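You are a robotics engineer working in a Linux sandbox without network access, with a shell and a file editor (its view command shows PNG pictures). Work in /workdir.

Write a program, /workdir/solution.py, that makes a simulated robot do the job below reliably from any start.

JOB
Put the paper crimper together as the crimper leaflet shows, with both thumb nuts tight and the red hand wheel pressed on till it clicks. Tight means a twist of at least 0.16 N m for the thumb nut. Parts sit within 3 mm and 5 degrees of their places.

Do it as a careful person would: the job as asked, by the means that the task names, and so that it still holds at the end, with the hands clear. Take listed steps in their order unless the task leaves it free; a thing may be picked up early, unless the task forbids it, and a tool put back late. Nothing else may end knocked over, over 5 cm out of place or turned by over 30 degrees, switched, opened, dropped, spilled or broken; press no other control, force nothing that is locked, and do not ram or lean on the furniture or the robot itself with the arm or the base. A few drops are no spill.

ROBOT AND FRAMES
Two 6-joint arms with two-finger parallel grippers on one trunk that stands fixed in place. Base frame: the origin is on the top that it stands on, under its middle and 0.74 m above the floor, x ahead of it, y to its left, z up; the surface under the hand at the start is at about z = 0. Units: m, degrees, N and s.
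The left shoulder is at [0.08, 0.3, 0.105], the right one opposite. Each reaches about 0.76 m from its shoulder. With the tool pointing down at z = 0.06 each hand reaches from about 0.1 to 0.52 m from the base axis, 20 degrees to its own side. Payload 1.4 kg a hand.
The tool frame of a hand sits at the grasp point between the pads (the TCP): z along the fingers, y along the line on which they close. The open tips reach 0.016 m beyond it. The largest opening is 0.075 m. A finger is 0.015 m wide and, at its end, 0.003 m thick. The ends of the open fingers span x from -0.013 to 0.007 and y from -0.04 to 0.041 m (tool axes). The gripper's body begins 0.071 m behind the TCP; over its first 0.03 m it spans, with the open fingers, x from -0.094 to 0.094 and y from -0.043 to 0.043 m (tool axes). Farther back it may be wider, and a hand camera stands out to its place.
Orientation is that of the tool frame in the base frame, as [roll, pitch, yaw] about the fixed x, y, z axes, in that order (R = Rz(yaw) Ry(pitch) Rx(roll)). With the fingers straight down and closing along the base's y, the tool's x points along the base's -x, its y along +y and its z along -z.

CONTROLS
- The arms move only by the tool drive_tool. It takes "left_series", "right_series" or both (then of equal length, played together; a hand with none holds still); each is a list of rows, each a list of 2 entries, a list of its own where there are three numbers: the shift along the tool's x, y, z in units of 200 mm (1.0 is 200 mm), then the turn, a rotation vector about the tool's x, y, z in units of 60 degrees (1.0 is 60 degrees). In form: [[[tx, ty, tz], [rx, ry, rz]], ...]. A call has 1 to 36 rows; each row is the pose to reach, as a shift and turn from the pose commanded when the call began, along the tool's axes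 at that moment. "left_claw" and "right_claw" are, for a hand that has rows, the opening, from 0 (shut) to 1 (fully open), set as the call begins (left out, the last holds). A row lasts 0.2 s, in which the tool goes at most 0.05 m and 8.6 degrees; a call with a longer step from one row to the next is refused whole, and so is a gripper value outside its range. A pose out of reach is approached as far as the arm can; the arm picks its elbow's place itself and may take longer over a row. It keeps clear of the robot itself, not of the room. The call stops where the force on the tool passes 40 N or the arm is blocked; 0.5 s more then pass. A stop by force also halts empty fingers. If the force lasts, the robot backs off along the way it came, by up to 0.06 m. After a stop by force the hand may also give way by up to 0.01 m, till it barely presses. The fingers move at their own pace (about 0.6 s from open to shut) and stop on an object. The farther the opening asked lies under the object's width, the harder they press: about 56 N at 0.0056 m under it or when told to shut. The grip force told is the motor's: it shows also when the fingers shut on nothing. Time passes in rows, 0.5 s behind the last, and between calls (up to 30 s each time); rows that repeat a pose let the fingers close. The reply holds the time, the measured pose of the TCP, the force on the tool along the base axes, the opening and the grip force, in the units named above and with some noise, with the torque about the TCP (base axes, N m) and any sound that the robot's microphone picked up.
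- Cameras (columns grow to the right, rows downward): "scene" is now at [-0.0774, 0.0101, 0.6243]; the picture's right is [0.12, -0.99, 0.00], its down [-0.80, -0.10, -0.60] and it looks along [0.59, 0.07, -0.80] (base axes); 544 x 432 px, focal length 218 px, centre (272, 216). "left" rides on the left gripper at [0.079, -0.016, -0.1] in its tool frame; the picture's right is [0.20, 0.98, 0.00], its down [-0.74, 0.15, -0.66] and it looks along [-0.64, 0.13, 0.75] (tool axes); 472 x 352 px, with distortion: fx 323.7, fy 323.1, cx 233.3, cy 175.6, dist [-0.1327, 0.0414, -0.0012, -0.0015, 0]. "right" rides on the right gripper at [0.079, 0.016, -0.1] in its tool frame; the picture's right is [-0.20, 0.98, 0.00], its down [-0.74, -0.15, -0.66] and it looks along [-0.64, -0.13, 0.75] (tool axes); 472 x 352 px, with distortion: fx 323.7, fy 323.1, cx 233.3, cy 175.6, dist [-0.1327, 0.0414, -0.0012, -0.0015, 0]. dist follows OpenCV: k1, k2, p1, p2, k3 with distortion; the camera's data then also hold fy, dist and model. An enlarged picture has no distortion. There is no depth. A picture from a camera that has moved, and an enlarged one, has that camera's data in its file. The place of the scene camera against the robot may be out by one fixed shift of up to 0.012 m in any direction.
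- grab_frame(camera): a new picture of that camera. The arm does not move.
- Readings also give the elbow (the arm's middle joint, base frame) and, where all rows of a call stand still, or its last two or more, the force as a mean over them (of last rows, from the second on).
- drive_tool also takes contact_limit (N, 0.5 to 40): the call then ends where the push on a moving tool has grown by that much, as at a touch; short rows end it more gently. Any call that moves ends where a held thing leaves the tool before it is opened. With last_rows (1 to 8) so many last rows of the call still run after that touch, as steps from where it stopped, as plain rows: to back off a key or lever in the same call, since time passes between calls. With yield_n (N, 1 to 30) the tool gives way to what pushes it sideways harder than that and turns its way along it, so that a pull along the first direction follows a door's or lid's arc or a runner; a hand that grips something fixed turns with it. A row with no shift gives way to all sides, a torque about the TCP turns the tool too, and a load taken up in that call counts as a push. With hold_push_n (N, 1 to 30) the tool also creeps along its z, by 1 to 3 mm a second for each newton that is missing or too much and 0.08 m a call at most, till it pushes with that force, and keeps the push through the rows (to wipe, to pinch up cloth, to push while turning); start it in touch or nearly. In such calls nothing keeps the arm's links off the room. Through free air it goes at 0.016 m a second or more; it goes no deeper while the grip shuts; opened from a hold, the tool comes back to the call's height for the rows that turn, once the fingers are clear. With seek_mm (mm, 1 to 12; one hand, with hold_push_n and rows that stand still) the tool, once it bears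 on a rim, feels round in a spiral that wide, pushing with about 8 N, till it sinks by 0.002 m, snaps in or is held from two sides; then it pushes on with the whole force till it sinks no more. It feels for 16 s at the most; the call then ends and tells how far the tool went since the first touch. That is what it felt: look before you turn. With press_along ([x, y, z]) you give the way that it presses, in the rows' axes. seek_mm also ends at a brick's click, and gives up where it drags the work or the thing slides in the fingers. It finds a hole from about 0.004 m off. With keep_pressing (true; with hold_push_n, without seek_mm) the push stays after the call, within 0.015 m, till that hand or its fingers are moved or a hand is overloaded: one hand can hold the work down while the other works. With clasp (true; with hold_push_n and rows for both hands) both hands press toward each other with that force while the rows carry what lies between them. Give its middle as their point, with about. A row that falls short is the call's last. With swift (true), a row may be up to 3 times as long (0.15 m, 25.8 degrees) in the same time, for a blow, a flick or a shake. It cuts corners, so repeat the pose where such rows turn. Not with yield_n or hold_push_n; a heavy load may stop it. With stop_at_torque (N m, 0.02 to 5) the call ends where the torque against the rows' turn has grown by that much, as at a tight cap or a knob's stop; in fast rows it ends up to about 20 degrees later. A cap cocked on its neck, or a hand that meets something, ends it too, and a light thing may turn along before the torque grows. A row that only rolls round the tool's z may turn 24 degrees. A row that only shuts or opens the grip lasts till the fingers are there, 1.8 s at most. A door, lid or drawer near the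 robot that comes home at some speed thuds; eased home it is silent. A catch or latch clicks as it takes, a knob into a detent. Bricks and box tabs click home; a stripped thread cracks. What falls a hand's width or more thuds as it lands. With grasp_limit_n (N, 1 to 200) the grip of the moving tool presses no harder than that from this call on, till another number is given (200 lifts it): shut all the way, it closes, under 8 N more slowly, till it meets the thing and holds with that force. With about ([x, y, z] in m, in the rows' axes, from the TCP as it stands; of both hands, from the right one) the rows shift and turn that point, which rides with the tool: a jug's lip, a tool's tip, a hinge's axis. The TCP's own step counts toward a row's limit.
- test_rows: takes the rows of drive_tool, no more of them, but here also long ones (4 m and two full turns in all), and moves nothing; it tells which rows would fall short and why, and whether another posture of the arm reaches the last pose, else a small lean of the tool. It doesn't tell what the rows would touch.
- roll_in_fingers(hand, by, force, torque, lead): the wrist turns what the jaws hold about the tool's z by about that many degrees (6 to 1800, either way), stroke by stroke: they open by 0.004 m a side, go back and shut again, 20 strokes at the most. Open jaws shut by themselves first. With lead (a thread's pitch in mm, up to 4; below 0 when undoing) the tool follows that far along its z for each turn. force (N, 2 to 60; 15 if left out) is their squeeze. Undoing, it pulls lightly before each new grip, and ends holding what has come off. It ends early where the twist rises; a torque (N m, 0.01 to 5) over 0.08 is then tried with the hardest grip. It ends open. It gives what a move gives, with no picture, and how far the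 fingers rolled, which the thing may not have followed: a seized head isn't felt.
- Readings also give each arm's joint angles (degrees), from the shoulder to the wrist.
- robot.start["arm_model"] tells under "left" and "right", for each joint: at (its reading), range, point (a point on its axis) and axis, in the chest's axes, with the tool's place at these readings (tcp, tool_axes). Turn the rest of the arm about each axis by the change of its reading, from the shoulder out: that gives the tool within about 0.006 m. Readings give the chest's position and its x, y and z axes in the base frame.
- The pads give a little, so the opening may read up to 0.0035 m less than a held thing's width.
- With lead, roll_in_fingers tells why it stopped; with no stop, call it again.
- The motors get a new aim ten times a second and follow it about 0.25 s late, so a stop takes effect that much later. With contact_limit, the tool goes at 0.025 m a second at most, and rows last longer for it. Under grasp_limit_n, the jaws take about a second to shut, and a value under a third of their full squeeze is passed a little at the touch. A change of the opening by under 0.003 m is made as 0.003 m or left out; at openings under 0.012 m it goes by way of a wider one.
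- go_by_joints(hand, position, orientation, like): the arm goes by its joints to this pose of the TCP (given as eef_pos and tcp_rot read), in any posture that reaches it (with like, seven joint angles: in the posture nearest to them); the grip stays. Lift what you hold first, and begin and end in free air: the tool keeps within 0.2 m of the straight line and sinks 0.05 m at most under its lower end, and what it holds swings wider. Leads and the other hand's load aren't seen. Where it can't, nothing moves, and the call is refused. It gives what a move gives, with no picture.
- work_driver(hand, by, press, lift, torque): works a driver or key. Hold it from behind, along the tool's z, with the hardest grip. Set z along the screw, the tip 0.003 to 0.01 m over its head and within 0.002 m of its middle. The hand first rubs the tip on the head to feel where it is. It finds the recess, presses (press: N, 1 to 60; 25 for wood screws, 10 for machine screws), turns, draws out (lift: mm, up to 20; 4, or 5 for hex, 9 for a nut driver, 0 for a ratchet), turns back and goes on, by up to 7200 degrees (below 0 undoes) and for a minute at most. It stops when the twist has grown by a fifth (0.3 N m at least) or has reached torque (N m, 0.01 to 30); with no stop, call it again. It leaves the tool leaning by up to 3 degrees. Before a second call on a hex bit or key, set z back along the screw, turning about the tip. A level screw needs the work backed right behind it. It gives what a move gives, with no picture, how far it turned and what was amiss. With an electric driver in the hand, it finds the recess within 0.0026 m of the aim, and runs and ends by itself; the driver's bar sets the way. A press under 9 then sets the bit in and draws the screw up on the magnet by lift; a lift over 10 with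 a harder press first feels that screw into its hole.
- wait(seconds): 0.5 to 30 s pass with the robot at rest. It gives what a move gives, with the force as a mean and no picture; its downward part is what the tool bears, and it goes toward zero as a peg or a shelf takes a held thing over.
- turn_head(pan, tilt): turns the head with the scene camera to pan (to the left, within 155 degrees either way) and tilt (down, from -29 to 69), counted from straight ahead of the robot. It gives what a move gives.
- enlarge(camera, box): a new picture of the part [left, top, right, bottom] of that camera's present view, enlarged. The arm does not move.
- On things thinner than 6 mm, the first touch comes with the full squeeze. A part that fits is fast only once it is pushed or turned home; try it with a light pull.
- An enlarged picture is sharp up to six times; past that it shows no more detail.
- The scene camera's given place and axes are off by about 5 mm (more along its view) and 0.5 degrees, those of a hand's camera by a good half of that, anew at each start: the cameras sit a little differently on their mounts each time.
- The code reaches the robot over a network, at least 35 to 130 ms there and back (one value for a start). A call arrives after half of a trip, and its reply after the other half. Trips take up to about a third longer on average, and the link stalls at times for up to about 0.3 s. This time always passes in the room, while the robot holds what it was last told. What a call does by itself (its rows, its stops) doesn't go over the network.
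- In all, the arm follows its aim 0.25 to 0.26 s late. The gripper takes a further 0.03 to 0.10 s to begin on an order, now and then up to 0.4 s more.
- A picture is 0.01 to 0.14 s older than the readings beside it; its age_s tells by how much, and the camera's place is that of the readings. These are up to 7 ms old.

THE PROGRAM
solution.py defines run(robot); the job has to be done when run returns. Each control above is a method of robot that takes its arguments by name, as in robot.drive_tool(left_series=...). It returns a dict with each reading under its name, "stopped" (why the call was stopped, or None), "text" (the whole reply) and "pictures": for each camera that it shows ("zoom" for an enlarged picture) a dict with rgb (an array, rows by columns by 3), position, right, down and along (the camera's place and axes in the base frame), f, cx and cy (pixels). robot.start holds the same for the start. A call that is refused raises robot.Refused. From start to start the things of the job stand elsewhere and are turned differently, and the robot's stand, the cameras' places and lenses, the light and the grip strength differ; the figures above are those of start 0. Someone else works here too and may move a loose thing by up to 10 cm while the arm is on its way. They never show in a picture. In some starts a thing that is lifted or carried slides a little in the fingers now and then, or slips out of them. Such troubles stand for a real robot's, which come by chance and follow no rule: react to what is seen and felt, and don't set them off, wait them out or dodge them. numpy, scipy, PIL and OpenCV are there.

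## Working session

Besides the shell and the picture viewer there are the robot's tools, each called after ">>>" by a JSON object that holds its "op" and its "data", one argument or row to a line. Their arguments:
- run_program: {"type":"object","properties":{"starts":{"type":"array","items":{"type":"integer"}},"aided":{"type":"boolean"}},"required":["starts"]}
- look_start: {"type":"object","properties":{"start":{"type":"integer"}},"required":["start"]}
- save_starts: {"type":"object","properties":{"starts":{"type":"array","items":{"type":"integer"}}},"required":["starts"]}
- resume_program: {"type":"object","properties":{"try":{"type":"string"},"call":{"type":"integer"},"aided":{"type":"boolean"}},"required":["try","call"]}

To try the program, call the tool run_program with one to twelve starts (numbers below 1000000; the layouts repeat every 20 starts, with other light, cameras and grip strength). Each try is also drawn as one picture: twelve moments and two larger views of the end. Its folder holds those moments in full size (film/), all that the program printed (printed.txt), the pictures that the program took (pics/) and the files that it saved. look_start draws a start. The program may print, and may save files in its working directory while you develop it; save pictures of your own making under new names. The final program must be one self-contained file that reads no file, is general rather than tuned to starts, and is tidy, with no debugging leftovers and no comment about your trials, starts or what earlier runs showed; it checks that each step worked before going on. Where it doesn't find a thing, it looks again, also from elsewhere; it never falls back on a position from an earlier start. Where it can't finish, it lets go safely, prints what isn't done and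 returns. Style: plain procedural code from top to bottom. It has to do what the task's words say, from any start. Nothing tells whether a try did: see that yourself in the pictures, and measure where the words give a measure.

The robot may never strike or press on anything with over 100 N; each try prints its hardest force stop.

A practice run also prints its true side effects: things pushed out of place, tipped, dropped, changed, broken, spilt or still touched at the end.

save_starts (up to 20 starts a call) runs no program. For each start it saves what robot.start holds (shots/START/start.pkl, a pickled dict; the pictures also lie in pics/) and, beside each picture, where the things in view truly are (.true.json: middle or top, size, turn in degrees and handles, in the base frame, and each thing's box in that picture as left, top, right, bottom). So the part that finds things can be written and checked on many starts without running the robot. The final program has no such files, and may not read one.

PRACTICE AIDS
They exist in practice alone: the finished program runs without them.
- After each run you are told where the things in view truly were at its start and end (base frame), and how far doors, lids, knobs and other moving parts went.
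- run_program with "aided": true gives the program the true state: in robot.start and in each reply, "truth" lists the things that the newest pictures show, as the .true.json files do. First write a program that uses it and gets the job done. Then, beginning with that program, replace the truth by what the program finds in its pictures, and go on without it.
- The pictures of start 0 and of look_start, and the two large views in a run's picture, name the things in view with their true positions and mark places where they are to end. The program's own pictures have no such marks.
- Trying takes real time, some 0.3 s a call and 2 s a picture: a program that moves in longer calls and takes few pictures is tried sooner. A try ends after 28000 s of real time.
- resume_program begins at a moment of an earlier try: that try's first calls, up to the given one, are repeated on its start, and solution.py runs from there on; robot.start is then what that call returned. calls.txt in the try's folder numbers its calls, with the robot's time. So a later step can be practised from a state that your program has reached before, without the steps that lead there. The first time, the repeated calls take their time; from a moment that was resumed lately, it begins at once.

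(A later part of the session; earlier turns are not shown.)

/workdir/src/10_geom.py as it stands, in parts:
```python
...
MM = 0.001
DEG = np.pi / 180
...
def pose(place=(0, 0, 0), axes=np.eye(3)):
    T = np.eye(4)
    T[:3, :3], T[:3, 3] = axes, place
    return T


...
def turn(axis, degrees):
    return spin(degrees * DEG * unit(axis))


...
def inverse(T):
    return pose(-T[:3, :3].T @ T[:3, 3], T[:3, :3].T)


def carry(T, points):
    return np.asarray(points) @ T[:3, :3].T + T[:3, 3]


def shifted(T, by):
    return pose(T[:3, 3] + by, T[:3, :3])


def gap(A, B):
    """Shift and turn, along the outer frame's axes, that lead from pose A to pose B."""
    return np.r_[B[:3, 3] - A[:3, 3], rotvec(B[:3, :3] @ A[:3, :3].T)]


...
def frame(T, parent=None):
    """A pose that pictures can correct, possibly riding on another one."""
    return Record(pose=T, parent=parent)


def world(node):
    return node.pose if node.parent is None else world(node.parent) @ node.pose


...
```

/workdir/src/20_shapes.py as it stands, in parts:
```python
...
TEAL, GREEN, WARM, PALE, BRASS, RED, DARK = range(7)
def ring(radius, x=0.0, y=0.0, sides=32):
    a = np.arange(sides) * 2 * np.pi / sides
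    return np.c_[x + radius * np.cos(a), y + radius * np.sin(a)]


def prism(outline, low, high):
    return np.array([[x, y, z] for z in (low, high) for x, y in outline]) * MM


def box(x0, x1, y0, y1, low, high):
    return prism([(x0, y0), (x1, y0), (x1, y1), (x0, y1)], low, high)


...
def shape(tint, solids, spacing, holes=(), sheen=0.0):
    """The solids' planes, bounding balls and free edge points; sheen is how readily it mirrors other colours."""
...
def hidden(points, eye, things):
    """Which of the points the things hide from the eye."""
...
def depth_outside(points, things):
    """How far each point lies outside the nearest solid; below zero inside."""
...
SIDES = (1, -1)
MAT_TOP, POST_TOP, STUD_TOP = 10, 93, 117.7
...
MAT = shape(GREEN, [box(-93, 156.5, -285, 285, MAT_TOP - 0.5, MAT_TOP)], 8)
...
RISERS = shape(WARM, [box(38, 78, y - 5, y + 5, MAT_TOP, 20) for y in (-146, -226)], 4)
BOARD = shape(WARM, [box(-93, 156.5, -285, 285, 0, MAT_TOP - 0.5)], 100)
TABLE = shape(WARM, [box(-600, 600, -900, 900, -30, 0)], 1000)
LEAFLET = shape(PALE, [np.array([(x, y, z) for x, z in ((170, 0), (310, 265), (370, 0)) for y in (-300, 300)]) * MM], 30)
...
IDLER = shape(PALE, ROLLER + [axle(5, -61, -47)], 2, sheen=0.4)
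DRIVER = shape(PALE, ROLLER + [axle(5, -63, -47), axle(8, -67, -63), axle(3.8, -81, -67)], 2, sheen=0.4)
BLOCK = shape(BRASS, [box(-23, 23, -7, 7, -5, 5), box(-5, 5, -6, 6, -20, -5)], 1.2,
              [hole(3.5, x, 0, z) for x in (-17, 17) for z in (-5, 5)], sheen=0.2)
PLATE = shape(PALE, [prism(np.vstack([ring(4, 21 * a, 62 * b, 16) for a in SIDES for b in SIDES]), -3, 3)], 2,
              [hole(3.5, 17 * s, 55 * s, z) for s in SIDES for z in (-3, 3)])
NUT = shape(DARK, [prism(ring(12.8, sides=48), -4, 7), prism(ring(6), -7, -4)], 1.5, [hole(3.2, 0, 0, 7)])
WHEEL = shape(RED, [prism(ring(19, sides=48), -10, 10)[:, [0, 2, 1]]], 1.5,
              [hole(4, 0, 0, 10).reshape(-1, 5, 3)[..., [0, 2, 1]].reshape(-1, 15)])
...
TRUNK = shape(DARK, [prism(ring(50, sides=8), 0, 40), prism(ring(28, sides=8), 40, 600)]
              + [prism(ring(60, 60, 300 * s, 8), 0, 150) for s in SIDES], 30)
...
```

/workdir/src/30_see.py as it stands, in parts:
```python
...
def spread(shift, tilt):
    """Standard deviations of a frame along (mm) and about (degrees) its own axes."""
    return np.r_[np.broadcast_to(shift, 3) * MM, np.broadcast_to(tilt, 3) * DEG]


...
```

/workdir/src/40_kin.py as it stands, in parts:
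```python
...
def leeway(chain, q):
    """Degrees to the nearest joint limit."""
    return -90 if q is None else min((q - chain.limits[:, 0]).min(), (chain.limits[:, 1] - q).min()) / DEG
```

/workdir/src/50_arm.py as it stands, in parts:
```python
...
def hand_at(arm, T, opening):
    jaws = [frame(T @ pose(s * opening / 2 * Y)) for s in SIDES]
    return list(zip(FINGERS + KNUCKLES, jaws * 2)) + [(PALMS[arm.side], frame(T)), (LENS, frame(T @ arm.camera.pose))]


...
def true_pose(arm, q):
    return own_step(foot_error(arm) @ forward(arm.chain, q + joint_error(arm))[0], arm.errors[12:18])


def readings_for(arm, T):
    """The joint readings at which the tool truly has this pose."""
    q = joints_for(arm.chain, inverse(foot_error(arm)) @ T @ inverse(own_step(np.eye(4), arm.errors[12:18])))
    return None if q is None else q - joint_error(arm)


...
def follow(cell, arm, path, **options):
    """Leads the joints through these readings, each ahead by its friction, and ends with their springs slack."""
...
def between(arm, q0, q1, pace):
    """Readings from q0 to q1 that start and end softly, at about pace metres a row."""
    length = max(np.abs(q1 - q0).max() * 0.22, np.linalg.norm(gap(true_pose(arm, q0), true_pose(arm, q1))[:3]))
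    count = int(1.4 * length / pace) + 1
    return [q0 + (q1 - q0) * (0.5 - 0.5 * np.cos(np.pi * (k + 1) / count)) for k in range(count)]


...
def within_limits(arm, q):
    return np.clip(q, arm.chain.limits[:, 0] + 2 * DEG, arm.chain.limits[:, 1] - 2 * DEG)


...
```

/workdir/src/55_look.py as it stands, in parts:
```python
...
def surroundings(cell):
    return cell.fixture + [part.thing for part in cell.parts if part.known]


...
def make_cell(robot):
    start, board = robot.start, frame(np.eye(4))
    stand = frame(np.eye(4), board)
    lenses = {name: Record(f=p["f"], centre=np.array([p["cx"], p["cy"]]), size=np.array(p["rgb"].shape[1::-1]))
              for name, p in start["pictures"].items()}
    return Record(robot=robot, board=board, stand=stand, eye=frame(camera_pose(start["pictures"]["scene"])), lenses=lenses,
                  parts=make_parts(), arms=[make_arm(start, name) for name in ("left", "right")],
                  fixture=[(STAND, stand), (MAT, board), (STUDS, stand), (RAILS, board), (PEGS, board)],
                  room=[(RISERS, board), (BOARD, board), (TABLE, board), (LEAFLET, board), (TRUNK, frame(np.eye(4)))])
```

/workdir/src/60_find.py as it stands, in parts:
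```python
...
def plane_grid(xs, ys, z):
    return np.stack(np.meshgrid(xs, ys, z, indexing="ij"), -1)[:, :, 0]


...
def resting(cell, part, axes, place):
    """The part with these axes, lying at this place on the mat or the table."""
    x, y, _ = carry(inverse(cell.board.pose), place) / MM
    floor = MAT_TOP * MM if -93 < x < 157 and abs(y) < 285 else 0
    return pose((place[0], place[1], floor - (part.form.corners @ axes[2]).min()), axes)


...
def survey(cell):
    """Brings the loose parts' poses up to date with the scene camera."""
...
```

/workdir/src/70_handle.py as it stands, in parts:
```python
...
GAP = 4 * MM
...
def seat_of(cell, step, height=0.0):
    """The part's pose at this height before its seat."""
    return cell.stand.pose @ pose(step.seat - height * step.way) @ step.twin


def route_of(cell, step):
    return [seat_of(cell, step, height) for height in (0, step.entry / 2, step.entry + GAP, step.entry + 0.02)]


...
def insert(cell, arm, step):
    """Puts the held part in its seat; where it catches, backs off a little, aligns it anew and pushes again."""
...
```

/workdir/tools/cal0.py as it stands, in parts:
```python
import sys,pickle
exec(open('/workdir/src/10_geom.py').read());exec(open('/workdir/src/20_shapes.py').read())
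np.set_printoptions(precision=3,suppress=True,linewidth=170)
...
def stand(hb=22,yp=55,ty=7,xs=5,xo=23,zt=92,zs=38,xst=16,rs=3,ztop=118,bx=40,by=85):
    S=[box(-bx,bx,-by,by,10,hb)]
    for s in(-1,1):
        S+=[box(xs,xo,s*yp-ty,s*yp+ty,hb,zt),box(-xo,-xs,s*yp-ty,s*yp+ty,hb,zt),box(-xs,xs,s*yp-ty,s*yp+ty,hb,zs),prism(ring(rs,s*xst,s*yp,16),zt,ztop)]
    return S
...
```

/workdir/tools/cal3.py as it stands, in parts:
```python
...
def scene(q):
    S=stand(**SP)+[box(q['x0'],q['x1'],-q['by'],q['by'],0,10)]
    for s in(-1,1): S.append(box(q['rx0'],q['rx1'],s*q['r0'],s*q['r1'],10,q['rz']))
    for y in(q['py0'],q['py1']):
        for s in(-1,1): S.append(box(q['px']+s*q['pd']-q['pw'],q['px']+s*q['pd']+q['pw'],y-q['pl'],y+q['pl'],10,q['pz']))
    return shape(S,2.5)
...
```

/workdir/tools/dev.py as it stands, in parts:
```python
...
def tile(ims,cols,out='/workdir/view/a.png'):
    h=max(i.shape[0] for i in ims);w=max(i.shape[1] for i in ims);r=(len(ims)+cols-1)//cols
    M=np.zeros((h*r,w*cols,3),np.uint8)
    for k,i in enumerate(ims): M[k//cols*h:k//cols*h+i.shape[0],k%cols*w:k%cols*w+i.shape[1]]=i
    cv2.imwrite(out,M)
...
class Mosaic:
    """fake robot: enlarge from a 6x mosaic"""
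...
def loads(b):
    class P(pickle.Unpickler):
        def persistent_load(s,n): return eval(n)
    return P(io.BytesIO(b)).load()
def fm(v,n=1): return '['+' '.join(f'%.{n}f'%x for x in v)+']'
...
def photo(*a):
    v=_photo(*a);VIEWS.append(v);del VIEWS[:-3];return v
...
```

```bash
cd /workdir && cp -r src /tmp/src_ctx3 && python3 - <<'E'
import re
def sub(f,a,b,n=1):
    s=open(f).read();assert a in s,(f,a);open(f,'w').write(s.replace(a,b,n))
sub('src/20_shapes.py','BOARD = shape','''CHOCKS = shape(WARM, [box(x + 13 * a - 3, x + 13 * a + 3, y + 36 * b - 4, y + 36 * b + 4, MAT_TOP, 15)
                      for x, y in ((22, 196), (-40, 200)) for a in SIDES for b in SIDES]
               + [box(x - 3, x + 3, 178, 194, MAT_TOP, 16) for x in (83, 115)], 10)
BOARD = shape''')
sub('src/55_look.py','room=[(RISERS, board), ','room=[(RISERS, board), (CHOCKS, board), ')
sub('src/55_look.py','(LEAFLET, board), (TRUNK','(LEAFLET, board),\n                        (TRUNK')
E
cat > src/25_parts.py <<'E'


# ---------------------------------------------------------------- the parts and the leaflet's steps

def hand_axes(heading, pitch):
    """Fingers down and the camera looking toward the heading; pitch leans the fingers that way."""
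    return turn(Z, heading) @ turn(Y, 180 - pitch)


def grips(heading, width, reaches, floor, cost=0.0):
    """Tool poses on a part: the tips reach past its middle, but not below the floor (mm)."""
    out = []
    for pitch in [*range(-50, 81, 5), -140, -135, -130, 130, 135, 140]:
        axes = hand_axes(heading, pitch)
        for k, reach in enumerate(reaches):
            tip = reach * axes[:, 2]
            tip[2] = max(tip[2], floor + 5.5 * abs(np.sin(pitch * DEG)))
            out.append(Record(pose=pose((tip - 16 * axes[:, 2]) * MM, axes), width=width * MM, cost=cost + k))
    return out


def make_part(name, form, holds, rests=(), twins=(), round_about=np.zeros(3)):
    """Rests are the further ways in which it can lie, first on its side; twins are the turns that leave it the same."""
    node = frame(np.eye(4))
    return Record(name=name, form=form, frame=node, thing=(form, node), grips=holds, round_about=round_about,
                  rests=[np.eye(3), *rests], twins=[pose(axes=R) for R in (np.eye(3), *twins)],
                  radius=np.linalg.norm(form.corners, axis=1).max(), known=False, placed=False)


def make_parts():
    half_turn, steps, over = [turn(Z, 180)], range(15, 360, 15), [turn(X, 90), turn(X, 180)]
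    roller = grips(90, 27, (8, 4), -8) + grips(-90, 27, (8, 4), -8)
    block = grips(0, 14, (5, 2), -4.2) + grips(90, 46, (5, 3), -4.2, cost=2)
    wheel = grips(90, 39, (8, 5), -8) + grips(-90, 39, (8, 5), -8)
    return ([make_part("driving roller", DRIVER, roller, round_about=Y),
             make_part("idler roller", IDLER, roller, twins=half_turn, round_about=Y),
             make_part("bridge plate", PLATE, grips(90, 50, (6, 1.5), -6), twins=half_turn),
             make_part("hand wheel", WHEEL, wheel, [turn(X, -90), turn(X, 90)], [turn(Y, a) for a in steps], Y)]
            + [make_part("pressure block", BLOCK, block, over + [turn(Y, 38)], half_turn) for _ in SIDES]
            + [make_part("thumb nut", NUT, grips(0, 26, (4, 2), -4), over, [turn(Z, a) for a in steps], Z) for _ in SIDES])


def step_of(label, name, seat, key, entry, pitches, shift, tilt, way=-Z):
    """A part goes along the way to its seat. Over the last mm, the entry, it fits closely, first at the key point.

    The pitches are the hand's least, best and greatest one there; shift and tilt tell how well it must be in line.
    """
    return Record(label=label, name=name, seat=np.array(seat) * MM, key=np.array(key) * MM, entry=entry * MM, way=way,
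                  pitches=pitches, tolerance=spread(shift, tilt), twin=np.eye(4), part=None)


def make_steps():
    posts, close = [("left", 1), ("right", -1)], (0.35, 0.35, 2)
    return ([step_of(name, name, (0, 0, z), (0, 0, 0), 105.5 - z, (0, 25, 45), (0.9, 0.45, 2), (0.9, 30, 0.8))
             for name, z in (("driving roller", 45.6), ("idler roller", 72.6))]
            + [step_of(side + " pressure block", "pressure block", (0, 55 * s, 98.7), (17 * s, 0, -5), STUD_TOP - 93.7,
                       (-10, 12, 40), close, (2, 1.5, 1.5)) for side, s in posts]
            + [step_of("bridge plate", "bridge plate", (0, 0, 107), (0, 0, -3), STUD_TOP - 104, (0, 20, 45), close, (0.8, 1.5, 0.3))]
            + [step_of(side + " thumb nut", "thumb nut", (17 * s, 55 * s, 117), (0, 0, -7), STUD_TOP - 110,
                       (15, 18, 25), close, (1.5, 1.5, 30)) for side, s in posts]
            + [step_of("hand wheel", "hand wheel", (0, -78, 45.6), (0, 10, 0), 13, (35, 55, 65), (0.35, 2, 0.35), (1.5, 10, 1.5), Y)])
E
cat > src/65_plan.py <<'E'


# ---------------------------------------------------------------- planning grips

HOVER = 0.04


def obstacles(cell, without=None):
    return cell.room + [thing for thing in surroundings(cell) if without is None or thing is not without.thing]


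def distance(movers, things):
    """The least gap between two sets of things."""
    points = [np.vstack([carry(world(node), form.probes) for form, node in group]) for group in (movers, things)]
    return min(depth_outside(points[0], things).min(), depth_outside(points[1], movers).min())


def hand_clearance(arm, T, opening, things):
    """The gap round the fingers, or round the bulky rest of the hand less a margin for its rough shape."""
    hand = hand_at(arm, T, opening)
    return min(distance(hand[:2], things), distance(hand[2:], things) - 4 * MM)


def make_route(poses, pitches, fuss):
    """Poses that a part is to pass; fuss weighs the hand's pitch. The ways found to hold it there are remembered."""
    return Record(poses=poses, pitches=pitches, fuss=fuss, reached={}, cleared={})


def lift_route(T):
    return make_route([shifted(T, share * HOVER * Z) for share in (0, 0.35, 1)], (-52, 15, 65), 0.3)


def hold_cost(arm, route, hold):
    """How awkward it is to follow the route with the tool at this pose on the part."""
    T, (least, best, most) = route.poses[0] @ hold, route.pitches
    pitch, slack = np.arctan2(-T[2, 0], -T[2, 2]) / DEG, 90
    if abs(T[2, 1]) > 0.7 or not least - 1 < pitch < most + 1:
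        return np.inf
    for P in route.poses:
        slack = min(slack, leeway(arm.chain, readings_for(arm, P @ hold)))
        if slack < 4:
            return np.inf
    return ((max(0, 15 - slack) / 6) ** 2 + (T[2, 1] / 0.25) ** 2 + route.fuss * ((pitch - best) / 18) ** 2
            + 4 * np.linalg.norm(T[:3, 3] - arm.chain.points[0]))


def reached(arm, part, grip, route):
    """The part's twins, cheapest first, with which the arm follows the route in this grip."""
    if (arm.name, id(grip)) not in route.reached:
        ways = [(hold_cost(arm, route, S @ grip.pose), S) for S in part.twins]
        route.reached[arm.name, id(grip)] = sorted([way for way in ways if way[0] < np.inf], key=lambda way: way[0])
    return route.reached[arm.name, id(grip)]


def cleared(arm, part, grip, route, things):
    """The first of those twins, with the widest opening, at which the hand touches nothing."""
    ways = (Record(cost=cost + extra, twin=S, opening=grip.width + spare)
            for cost, S in reached(arm, part, grip, route) for extra, spare in enumerate((0.016, 0.011, 0.007))
            if all(hand_clearance(arm, T @ S @ grip.pose, grip.width + spare, things) > 1.2 * MM for T in route.poses))
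    if (arm.name, id(grip)) not in route.cleared:
        route.cleared[arm.name, id(grip)] = next(ways, None)
    return route.cleared[arm.name, id(grip)]


def plan(cell, part, start, goal):
    """The best arm and grip to take the part on the start route and lay it down on the goal route, or None."""
    things, options, best = obstacles(cell, part), [], None
    for arm in cell.arms:
        for grip in part.grips:
            if all(route.cleared.get((arm.name, id(grip)), True) and reached(arm, part, grip, route) for route in (start, goal)):
                options.append((grip.cost + sum(reached(arm, part, grip, route)[0][0] for route in (start, goal)), arm, grip))
    for least, arm, grip in sorted(options, key=lambda option: option[0]):
        if best and least >= best.cost:
            break
        take = cleared(arm, part, grip, start, things)
        put = take and cleared(arm, part, grip, goal, things)
        if put and (not best or grip.cost + take.cost + put.cost < best.cost):
            best = Record(cost=grip.cost + take.cost + put.cost, part=part, arm=arm, grip=grip, take=take, put=put, goal=goal)
    return best


def free_spots(cell, part):
    """Open places on the mat or the table that the scene camera sees, the handiest first."""
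    things = [thing for thing in obstacles(cell, part) if thing[0] not in (MAT, BOARD, TABLE)]
    disc = np.vstack([prism(ring(share * (part.radius / MM + 10), sides=16), 13, 20) for share in (0.01, 0.35, 0.7, 1)])
    spots = []
    for place in carry(cell.board.pose, plane_grid(np.arange(-170, 131, 20), np.arange(-240, 241, 20), 0).reshape(-1, 3) * MM):
        points = place + disc
        on_mat = depth_outside(points * [1, 1, 0.2], [(BOARD, cell.board)]) < 0
        if on_mat.all() == on_mat.any() and depth_outside(points, things).min() > 0:
            if not hidden(points, cell.eye.pose[:3, 3], things).any():
                room = min(depth_outside(place + (disc - disc.mean(0)) * 2 + 0.03 * Z, things).min(), 0.01)
                spots.append((0.2 * (not on_mat.any()) + abs(place[1]) + abs(place[0] - 0.3) - 10 * room, place))
    chosen = []
    for _, place in sorted(spots, key=lambda spot: spot[0]):
        if all(np.linalg.norm(place - other) > 0.075 for other in chosen):
            chosen.append(place)
    return chosen[:12]


def first_move(cell, part, start, goal, stages):
    """The first move on the way to the goal by one of each list of stages, or None."""
    if not stages:
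        return plan(cell, part, start, goal)
    found = []
    for stage in stages[-1]:
        way = plan(cell, part, start, stage)
        onward = way and first_move(cell, part, stage, goal, stages[:-1])
        if onward:
            way.cost += onward.cost
            found.append(way)
        if len(found) >= 12 / len(stages) ** 3:
            break
    return min(found, key=lambda way: way.cost, default=None)


def choose(cell, parts, goal):
    """The best move for one of these like parts: straight to the goal, or else to a handier pose on the table."""
    starts = [lift_route(world(part.frame)) for part in parts]
    for count in range(3):
        ways = []
        for part, start in zip(parts, starts):
            spots = free_spots(cell, part) if count else []
            stages = [[lift_route(resting(cell, part, turn(Z, yaw) @ rest, place)) for place in spots
                       for yaw in range(0, 1 if abs(rest[2] @ part.round_about) > 0.9 else 360, 30)] for rest in part.rests[:count]]
            ways.append(first_move(cell, part, start, make_route(goal.poses, goal.pitches, goal.fuss), stages))
        if any(ways):
            best = min(filter(None, ways), key=lambda way: way.cost)
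            best.direct = count == 0
            return best
    return None


# ---------------------------------------------------------------- travelling

def way_clearance(cell, arm, path):
    """The gap round the hand and what it holds at each of the readings."""
    things = obstacles(cell, arm.held) + [thing for other in cell.arms if other is not arm for thing in other.things]
    for q in path:
        T = true_pose(arm, q)
        load = [(arm.held.form, frame(T @ arm.held.frame.pose))] if arm.held else []
        yield distance(hand_at(arm, T, arm.opening) + load, things)


def arch(arm, q0, q1, height, pace):
    """Readings from q0 to q1, with the shoulder raised on the way so far as to keep the tool at this height."""
    path, span = [], np.abs(q1 - q0).max() + 1e-9
    for q in between(arm, q0, q1, pace):
        place, share = true_pose(arm, q)[:3, 3], np.abs(q - q0).max() / span
        rise = max(height - place[2], 0) * min(1, 4 * share, 4 * (1 - share))
        path.append(within_limits(arm, q - np.eye(6)[1] * rise / max(np.linalg.norm((place - arm.chain.points[0])[:2]), 0.2)))
    return path


def travel(cell, arm, goal, **options):
    """Takes the tool to the goal by the lowest way that keeps clear: up, across and down."""
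    start, end = true_pose(arm, arm.q), readings_for(arm, goal)
    if end is None:
        return False
    ends = [arm.q, within_limits(arm, end)]
    needed, best = [min(room, 0.015) - 2 * MM for room in way_clearance(cell, arm, ends)], (-np.inf, None)
    for height in (0, 0.08, 0.11, 0.14, 0.17, 0.2, 0.24):
        legs = [[readings_for(arm, shifted(T, rise * Z)) for rise in np.arange(height - T[2, 3], 0, -0.015)[::-1]]
                for T in (start, goal)]
        up, down = ([q] + [within_limits(arm, p) for p in leg if p is not None] for q, leg in zip(ends, legs))
        fine, path = (up[1:] + arch(arm, up[-1], down[-1], height, pace) + down[-2::-1] for pace in (0.015, 0.032))
        places = np.array([true_pose(arm, q)[:3, 3] for q in fine])
        limit = np.minimum(0.015, np.min([n + 0.15 * np.linalg.norm(places - T[:3, 3], axis=1)
                                          for n, T in zip(needed, (start, goal))], axis=0))
        worst = min(room - least for room, least in zip(way_clearance(cell, arm, fine), limit))
        best = max(best, (worst, path), key=lambda item: item[0])
        if worst >= 0:
            break
    return best[0] > -0.008 and not follow(cell, arm, best[1], **options)["stopped"]


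def park(cell, arm):
    goal = pose((0.28, 0.42 * arm.side, 0.15), hand_axes(25 * arm.side, 15))
    if np.linalg.norm(gap(arm.tool.pose, goal)[:3]) > 0.03:
        travel(cell, arm, goal)
E
cat > /tmp/g.py <<'E'
import sys;sys.path.insert(0,'/workdir/tools')
from dev import *
cell0,_,_,_=loads(open('/workdir/runs/013_start18/s0.pkl','rb').read())
def test(n):
    m=Mosaic(n);cell=m.cell;cell.room.insert(0,(CHOCKS,cell.stand));cell.stand.parent=None
    for a in cell.arms: a.errors[6:9]=np.r_[cell.stand.pose[:2,3],0]-np.r_[[t for t in m.truth if t['name']=='crimper stand'][0]['centre'][:2],0]
    survey(cell);o=''
    for step in make_steps():
        parts=[p for p in cell.parts if p.name==step.name and p.known and not p.placed]
        for k in range(4):
            t=time.time();way=choose(cell,parts,route_of(cell,step))
            if not way: o+='\n  %d %s NONE %d'%(n,step.label,len(parts));break
            A=world(way.part.frame)@way.take.twin@way.grip.pose;B=way.goal.poses[0]@way.put.twin@way.grip.pose
            hp=lambda T:'%.0f/%.0f'%(np.arctan2(-T[0,1],T[1,1])/DEG,np.arctan2(-T[2,0],-T[2,2])/DEG)
            o+='\n  %d %-12s %s c%.1f w%.0f %s>%s op %.0f %.0f t%.0f'%(n,step.label[:12],way.arm.name[0],way.cost,way.grip.width*1e3,hp(A),hp(B),(way.take.opening-way.grip.width)*1e3,(way.put.opening-way.grip.width)*1e3,time.time()-t)
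            way.part.frame.pose=way.goal.poses[0]
            if way.direct: way.part.placed=True;break
            o+=' stage '+fm(carry(inverse(cell.stand.pose),way.goal.poses[0][:3,3])*1e3,0)
    return o
if __name__=='__main__':
    from multiprocessing import Pool
    print(''.join(Pool(10).map(test,[int(a) for a in sys.argv[1:]])))
E
nproc; python3 - <<'E'
s=open('/workdir/src/70_handle.py').read()
a='''    return [seat_of(cell, step, height) for height in (0, step.entry / 2, step.entry + GAP, step.entry + 0.02)]
'''
b='''    """The part's way to its seat; a nut is also turned there, both ways."""
    poses = [seat_of(cell, step, height) for height in (0, step.entry / 2, step.entry + GAP, step.entry + 0.02)]
    turns = (25, -70) if step.name == "thumb nut" else ()
    return make_route(poses + [poses[0] @ pose(axes=turn(Z, by)) for by in turns], step.pitches, 1)
'''
assert a in s;open('/workdir/src/70_handle.py','w').write(s.replace(a,b))
E
time python3 /tmp/g.py 6 12 14 15 2>&1 | tail -60
```

```text
2
multiprocessing.pool.RemoteTraceback: 
"""
Traceback (most recent call last):
  File "/tmp/g.py", line 11, in test
    t=time.time();way=choose(cell,parts,route_of(cell,step))
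                      ~~~~~~^^^^^^^^^^^^^^^^^^^^^^^^^^^^^^^^
  File "/workdir/src/65_plan.py", line 123, in choose
    spots = free_spots(cell, part) if count else []
            ~~~~~~~~~~^^^^^^^^^^^^
  File "/workdir/src/65_plan.py", line 84, in free_spots
    things = [thing for thing in obstacles(cell, part) if thing[0] not in (MAT, BOARD, TABLE)]
                                                          ^^^^^^^^^^^^^^^^^^^^^^^^^^^^^^^^^^^
ValueError: The truth value of an array with more than one element is ambiguous. Use a.any() or a.all()
"""

The above exception was the direct cause of the following exception:

Traceback (most recent call last):
  File "/tmp/g.py", line 22, in <module>
    print(''.join(Pool(10).map(test,[int(a) for a in sys.argv[1:]])))
                  ~~~~~~~~~~~~^^^^^^^^^^^^^^^^^^^^^^^^^^^^^^^^^^^^^
ValueError: The truth value of an array with more than one element is ambiguous. Use a.any() or a.all()
real	0m59.155s
user	1m54.897s
sys	0m1.032s
```

```bash
cd /workdir && sed -i 's/    things = \[thing for thing in obstacles(cell, part) if thing\[0\] not in (MAT, BOARD, TABLE)\]/    things = obstacles(cell, part)/' src/65_plan.py && sed -i 's/Pool(10)/Pool(2)/' /tmp/g.py && export OMP_NUM_THREADS=1 OPENBLAS_NUM_THREADS=1 && time python3 /tmp/g.py 6 12 14 15 2>&1 | tail -60
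```

```text
  6 driving roll l c2.5 w27 -90/24>-90/25 op 16 16 t0
  6 idler roller l c2.7 w27 -90/25>-90/25 op 16 16 t0
  6 left pressur l c3.1 w14 0/15>0/15 op 16 16 t1
  6 right pressu l c19.6 w46 -163/-10>-150/-10 op 16 16 t28 stage [-10 160 17]
  6 right pressu l c12.7 w46 -150/-35>-0/55 op 16 16 t7 stage [-10 160 30]
  6 right pressu l c3.8 w14 -90/25>0/25 op 16 16 t1
  6 bridge plate r c2.8 w50 90/20>90/20 op 16 16 t0
  6 left thumb n l c3.0 w26 -30/15>-30/15 op 16 16 t5
  6 right thumb  r c2.9 w26 60/20>60/20 op 16 16 t3
  6 hand wheel   r c4.7 w39 90/45>90/45 op 16 16 t3
  12 driving roll l c2.6 w27 -90/24>-90/25 op 16 16 t0
  12 idler roller l c2.8 w27 -91/26>-90/25 op 16 16 t1
  12 left pressur l c18.0 w46 -175/-10>-150/-10 op 16 16 t36 stage [-10 160 17]
  12 left pressur l c11.5 w46 -150/-35>-0/55 op 16 16 t9 stage [-10 160 30]
  12 left pressur l c2.6 w14 -90/15>-0/15 op 16 16 t1
  12 right pressu l c19.9 w46 -173/-10>-150/-10 op 16 16 t20 stage [-10 160 17]
  12 right pressu l c12.9 w46 -150/-35>-0/55 op 16 16 t7 stage [-10 160 30]
  12 right pressu l c3.9 w14 -90/25>-0/25 op 16 16 t1
  12 bridge plate r c3.0 w50 89/19>90/20 op 16 16 t0
  12 left thumb n l c3.5 w26 -60/20>-30/20 op 16 16 t7
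  12 right thumb  r c5.1 w26 90/20>60/20 op 7 16 t4
  12 hand wheel   r c4.9 w39 90/45>90/45 op 16 16 t3
  14 driving roll l c2.5 w27 -89/25>-90/25 op 16 16 t0
  14 idler roller l c2.8 w27 -90/25>-90/25 op 16 16 t0
  14 left pressur r c3.9 w14 -19/25>0/25 op 16 16 t1
  14 right pressu l c21.9 w46 165/-20>-150/-20 op 16 16 t19 stage [-10 160 17]
  14 right pressu l c12.9 w46 -150/-35>-0/55 op 16 16 t5 stage [-10 160 30]
  14 right pressu l c3.9 w14 -90/25>0/25 op 16 16 t0
  14 bridge plate r c2.9 w50 90/19>90/20 op 16 16 t0
  14 left thumb n l c3.2 w26 -75/15>-30/15 op 16 16 t3
  14 right thumb  r c2.9 w26 15/20>60/20 op 16 16 t1
  14 hand wheel   r c4.9 w39 90/45>90/45 op 16 16 t3
  15 driving roll l c2.6 w27 -90/24>-90/25 op 16 16 t0
  15 idler roller l c2.8 w27 -91/26>-90/25 op 16 16 t0
  15 left pressur r c3.8 w14 114/25>-0/25 op 16 16 t0
  15 right pressure block NONE 1
  15 bridge plate r c2.9 w50 89/19>90/20 op 16 16 t0
  15 left thumb n r c3.4 w26 15/20>75/20 op 16 16 t4
  15 right thumb  r c3.3 w26 75/15>60/15 op 16 16 t2
  15 hand wheel   r c4.8 w39 90/45>90/45 op 16 16 t3
real	2m36.570s
user	4m44.884s
sys	0m0.858s
```

```bash
cd /workdir && cat > /tmp/v.py <<'E'
import sys;sys.path.insert(0,'/workdir/tools')
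from dev import *
ims=[]
for n in(6,12,14,15):
    m=Mosaic(n);cell=m.cell
    v=photo(cell,None,carry(cell.stand.pose,box(-110,160,-290,60,10,11)));ims.append(np.ascontiguousarray(v.rgb[60:,:,::-1]).astype(np.uint8))
tile(ims,2)
for n in range(20):
    T=json.load(open(glob.glob(f'/workdir/shots/{n}/pics/*scene.true.json')[0]))['things'];s=[t for t in T if t['name']=='crimper stand'][0]['centre']
    print(n,fm(np.array(s[:2])*1e3,0),' | '.join('%s %s y%.0f t%.0f'%(t['name'][-5:],fm((np.array(t['centre'])-[s[0],s[1],0])*1e3,0),t['yaw'],t['tilt']) for t in T if t['name'][-3:] in('ock','nut')))
E
python3 /tmp/v.py
```

```text
0 [305 -50] block [-80 -146 23] y-56 t0 | block [-74 -66 23] y3 t0 | b nut [141 -104 17] y-83 t0 | b nut [87 15 17] y-144 t0
1 [305 0] block [4 -119 22] y137 t38 | block [-82 -131 23] y-177 t0 | b nut [124 -119 17] y165 t0 | b nut [88 -8 17] y139 t0
2 [305 -50] block [3 -162 23] y-19 t0 | block [-84 -227 23] y-74 t0 | b nut [81 27 17] y142 t0 | b nut [144 -34 17] y99 t0
3 [305 0] block [-85 -39 23] y109 t0 | block [-83 -201 23] y-34 t0 | b nut [102 -89 17] y-173 t0 | b nut [124 -229 17] y120 t0
4 [305 0] block [-103 -122 13] y131 t0 | block [-59 -201 24] y-144 t4 | b nut [141 46 17] y-80 t0 | b nut [129 -156 17] y-99 t0
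5 [305 -100] block [-77 -143 23] y-66 t5 | block [-82 46 23] y135 t0 | b nut [148 -15 17] y-97 t0 | b nut [116 -220 17] y134 t0
6 [305 0] block [-86 -56 23] y91 t0 | block [-121 -109 7] y-163 t90 | b nut [80 -75 17] y121 t0 | b nut [83 49 17] y-95 t0
7 [305 0] block [-85 -171 23] y-99 t0 | block [2 -152 23] y146 t0 | b nut [112 -193 17] y-167 t0 | b nut [129 27 17] y-147 t0
8 [305 0] block [-78 -156 23] y-17 t0 | block [-81 -71 23] y29 t0 | b nut [141 -114 17] y22 t0 | b nut [133 -8 17] y16 t0
9 [305 0] block [-103 3 13] y4 t0 | block [-102 -225 13] y-76 t0 | b nut [98 -34 17] y-38 t0 | b nut [146 -218 17] y-9 t0
10 [305 -100] block [-114 -120 12] y65 t38 | block [-21 -183 22] y152 t38 | b nut [74 -3 17] y48 t0 | b nut [111 -66 17] y-134 t0
11 [305 50] block [-84 -124 23] y-89 t0 | block [-82 21 23] y-178 t0 | b nut [96 47 17] y150 t0 | b nut [143 -36 17] y41 t0
12 [305 0] block [-113 -113 7] y-172 t90 | block [-125 37 7] y-176 t90 | b nut [140 -35 17] y-111 t0
13 [255 0] block [-81 108 23] y-19 t0 | block [-5 -120 22] y-29 t38 | b nut [116 -206 17] y-14 t0 | b nut [136 -164 17] y177 t0
14 [305 0] block [-116 5 7] y164 t90 | block [-27 -179 23] y-109 t0 | b nut [85 23 17] y-112 t0 | b nut [111 -214 17] y94 t0
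15 [305 0] block [-36 -218 26] y24 t0 | block [-123 -120 7] y-150 t90 | b nut [93 -83 17] y-2 t0 | b nut [150 -23 17] y1 t0
16 [305 0] block [-81 -20 23] y-38 t0 | block [5 -221 22] y46 t38 | b nut [148 -162 17] y83 t0 | b nut [134 -41 17] y131 t0
17 [305 0] block [-129 -215 7] y-179 t90 | block [-66 -116 23] y-122 t0 | b nut [142 -142 17] y107 t0 | b nut [137 -73 17] y20 t0
18 [305 50] block [-36 -146 24] y-90 t0 | block [-36 -212 24] y-90 t0 | b nut [137 -65 17] y46 t0 | b nut [77 -63 17] y-51 t0
19 [305 0] block [-90 -21 23] y-28 t0 | block [-119 -130 7] y-6 t90 | b nut [120 22 17] y-70 t0 | b nut [128 -162 17] y-163 t0
```

View /workdir/view/a.png

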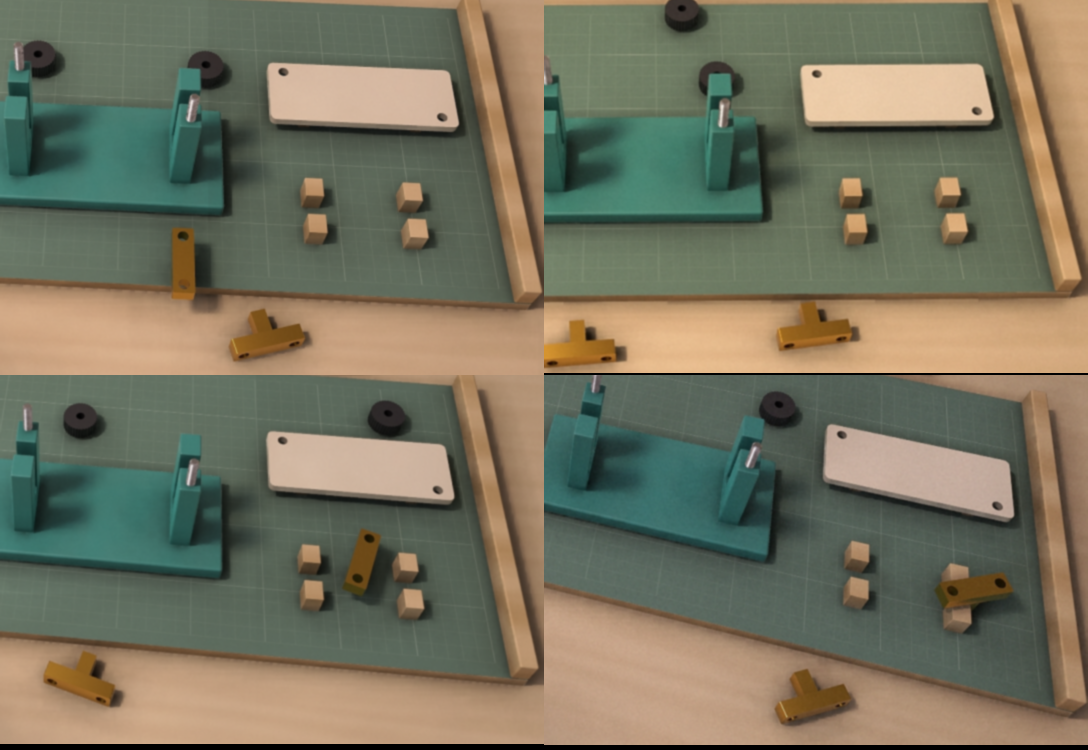

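```bash
cd /workdir && cat > /tmp/h.py <<'E'
import sys;sys.path.insert(0,'/workdir/tools')
from dev import *
m=Mosaic(6);cell=m.cell;cell.stand.parent=None;cell.stand.pose=pose((.305,0,0));cell.board.pose=cell.stand.pose
for a in cell.arms: a.errors[:]=0
part=cell.parts[4];part.known=True
hp=lambda T:'%.0f/%.0f'%(np.arctan2(-T[0,1],T[1,1])/DEG,np.arctan2(-T[2,0],-T[2,2])/DEG)
for n,x,y,yaw in((6,-121,-109,17),(12,-113,-113,8),(12,-125,37,4),(14,-116,5,-16),(15,-123,-120,30),(17,-129,-215,1),(19,-119,-130,-6)):
    part.frame.pose=resting(cell,part,turn(Z,yaw-90)@turn(X,90),np.array([.305+x*MM,y*MM,0]));t=part.frame.pose[:3,2]
    for step in make_steps()[2:4]:
        step.pitches=(-50,12,85);o=''
        s,g=lift_route(part.frame.pose),route_of(cell,step);things=obstacles(cell,part)
        for arm in cell.arms:
            for grip in part.grips[::2]:
                if reached(arm,part,grip,s) and reached(arm,part,grip,g):
                    a,b=cleared(arm,part,grip,s,things),cleared(arm,part,grip,g,things)
                    if a and b:
                        A,B=part.frame.pose@a.twin@grip.pose,g.poses[0]@b.twin@grip.pose
                        o+=' %s %s(%.0f)>%s(%.0f)'%(arm.name[0],hp(A),leeway(arm.chain,readings_for(arm,A)),hp(B),leeway(arm.chain,readings_for(arm,B)))
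        print(n,fm(-t),step.label[:5],o)
E
python3 /tmp/h.py
```

```text
6 [1.0 0.3 -0.0] left  
6 [1.0 0.3 -0.0] right 
12 [1.0 0.1 -0.0] left  
12 [1.0 0.1 -0.0] right 
12 [1.0 0.1 -0.0] left  
12 [1.0 0.1 -0.0] right 
14 [1.0 -0.3 -0.0] left  
14 [1.0 -0.3 -0.0] right 
15 [0.9 0.5 -0.0] left  
15 [0.9 0.5 -0.0] right 
17 [1.0 0.0 -0.0] left  
17 [1.0 0.0 -0.0] right 
19 [1.0 -0.1 -0.0] left  
19 [1.0 -0.1 -0.0] right 
```

```bash
cd /workdir && grep -a "pressure block" runs/013_start12/printed.txt | head -3; cat > /tmp/h2.py <<'E'
exec(open('/tmp/h.py').read().split('for n,x,y')[0])
ps=range(-45,50,5)
print('pitch      ',' '.join('%4d'%p for p in ps))
for n,x,y,yaw in((6,-121,-109,17),(12,-125,37,4),(14,-116,5,-16),(15,-123,-120,30),(17,-129,-215,1)):
  for arm in cell.arms:
    for h in (yaw+180,):
        print(n,arm.name[0],'%5d'%h,' '.join('%4d'%leeway(arm.chain,readings_for(arm,pose((.305+x*MM,y*MM,.018),hand_axes(h,p)))) for p in ps))
ps=range(40,95,5)
print('pitch      ',' '.join('%4d'%p for p in ps))
for s,arm in zip(SIDES,cell.arms):
    print(arm.name,' '.join('%4d'%leeway(arm.chain,readings_for(arm,pose((.305,.07*s,.105),hand_axes(-90*s,p)))) for p in ps))
E
python3 /tmp/h2.py
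```

```text
left pressure block right 10.61189683422483
pitch        -45  -40  -35  -30  -25  -20  -15  -10   -5    0    5   10   15   20   25   30   35   40   45
6 l   197   12   14   17   19   20   21   22   23   23   24   24   23   23   22   21   20   18   15   12
6 r   197   11   11    8    5    2   -1   -4   -7  -10  -13  -16  -20  -23  -26  -29  -32  -34  -37  -40
12 l   184   41   38   35   32   29   27   24   21   18   15   12    9    6    3    0   -4   -8  -12  -16
12 r   184   29   27   25   23   21   19   17   15   13   11    8    6    3    0   -2   -5   -9  -12  -16
14 l   164   10    9    7    6    4    3    1    0   -2   -5   -7  -10  -12  -15  -18  -21  -24  -27  -31
14 r   164   30   32   33   34   35   36   36   33   31   28   26   23   20   17   14   11    7    3    0
15 l   210  -15   -8   -2    2    6    9   12   15   18   20   22   24   26   27   28   29   30   31   31
15 r   210   -7   -9  -11  -14  -16  -19  -22  -24  -27  -30  -32  -34  -37  -39  -41  -43  -45  -46  -48
17 l   181    8    8    8    7    6    4    1  -90  -90  -90  -90  -90  -90  -90  -90  -90  -90  -90  -90
17 r   181    7    7    8    9   11   12    6   -1   -7  -13  -18  -23  -27  -31  -35  -38  -41  -43  -46
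pitch         40   45   50   55   60   65   70   75   80   85   90
left   45   49   45   40   35   30   25   21   17   14   12
right   45   49   45   40   35   30   26   21   17   14   12
```

```bash
cd /workdir && sed -i 's/part.grips\[::2\]/part.grips[1::2]/' /tmp/h.py && python3 /tmp/h.py | sed 's/ [lr] -\?[0-9]*\//&/g' | cut -c1-260
```

```text
6 [1.0 0.3 -0.0] left   l -163/-35(16)>-90/55(41) l -163/-30(18)>-90/60(36) l -163/-25(20)>-90/65(31) l -163/-20(21)>-90/70(26) l -163/-15(22)>-90/75(22) r -163/-35(12)>90/55(52) r -163/-30(9)>90/60(48) r -163/-25(5)>90/65(45)
6 [1.0 0.3 -0.0] right  l -163/-35(16)>-90/55(52) l -163/-30(18)>-90/60(48) l -163/-25(20)>-90/65(45) l -163/-20(21)>-90/70(41) r -163/-35(12)>90/55(41) r -163/-30(9)>90/60(36) r -163/-25(5)>90/65(31)
12 [1.0 0.1 -0.0] left   l -172/-35(27)>-90/55(41) l -172/-30(27)>-90/60(36) l -172/-25(27)>-90/65(31) l -172/-20(27)>-90/70(26) l -172/-15(27)>-90/75(22) r -172/-35(20)>90/55(52) r -172/-30(17)>90/60(48) r -172/-25(13)>90/65(45)
12 [1.0 0.1 -0.0] right  l -172/-35(27)>-90/55(52) l -172/-30(27)>-90/60(48) l -172/-25(27)>-90/65(45) l -172/-20(27)>-90/70(41) r -172/-35(20)>90/55(41) r -172/-30(17)>90/60(36) r -172/-25(13)>90/65(31) r -172/-20(10)>90/70(26)
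12 [1.0 0.1 -0.0] left   l -176/-20(29)>-90/70(26) l -176/-15(26)>-90/75(22)
12 [1.0 0.1 -0.0] right  l -176/-20(29)>-90/70(41) r -176/-20(21)>90/70(26)
14 [1.0 -0.3 -0.0] left   l 164/-25(7)>-90/65(31) l 164/-20(5)>-90/70(26) r 164/-25(35)>90/65(45)
14 [1.0 -0.3 -0.0] right  l 164/-25(7)>-90/65(45) l 164/-20(5)>-90/70(41) r 164/-25(35)>90/65(31) r 164/-20(35)>90/70(26)
15 [0.9 0.5 -0.0] left  
15 [0.9 0.5 -0.0] right 
17 [1.0 0.0 -0.0] left  
17 [1.0 0.0 -0.0] right 
19 [1.0 -0.1 -0.0] left   l 174/-35(23)>-90/55(41) l 174/-30(21)>-90/60(36) l 174/-25(20)>-90/65(31) l 174/-20(18)>-90/70(26) l 174/-15(17)>-90/75(22) r 174/-35(27)>90/55(52) r 174/-30(27)>90/60(48) r 174/-25(28)>90/65(45)
19 [1.0 -0.1 -0.0] right  l 174/-35(23)>-90/55(52) l 174/-30(21)>-90/60(48) l 174/-25(20)>-90/65(45) l 174/-20(18)>-90/70(41) r 174/-35(27)>90/55(41) r 174/-30(27)>90/60(36) r 174/-25(28)>90/65(31) r 174/-20(27)>90/70(26)
```

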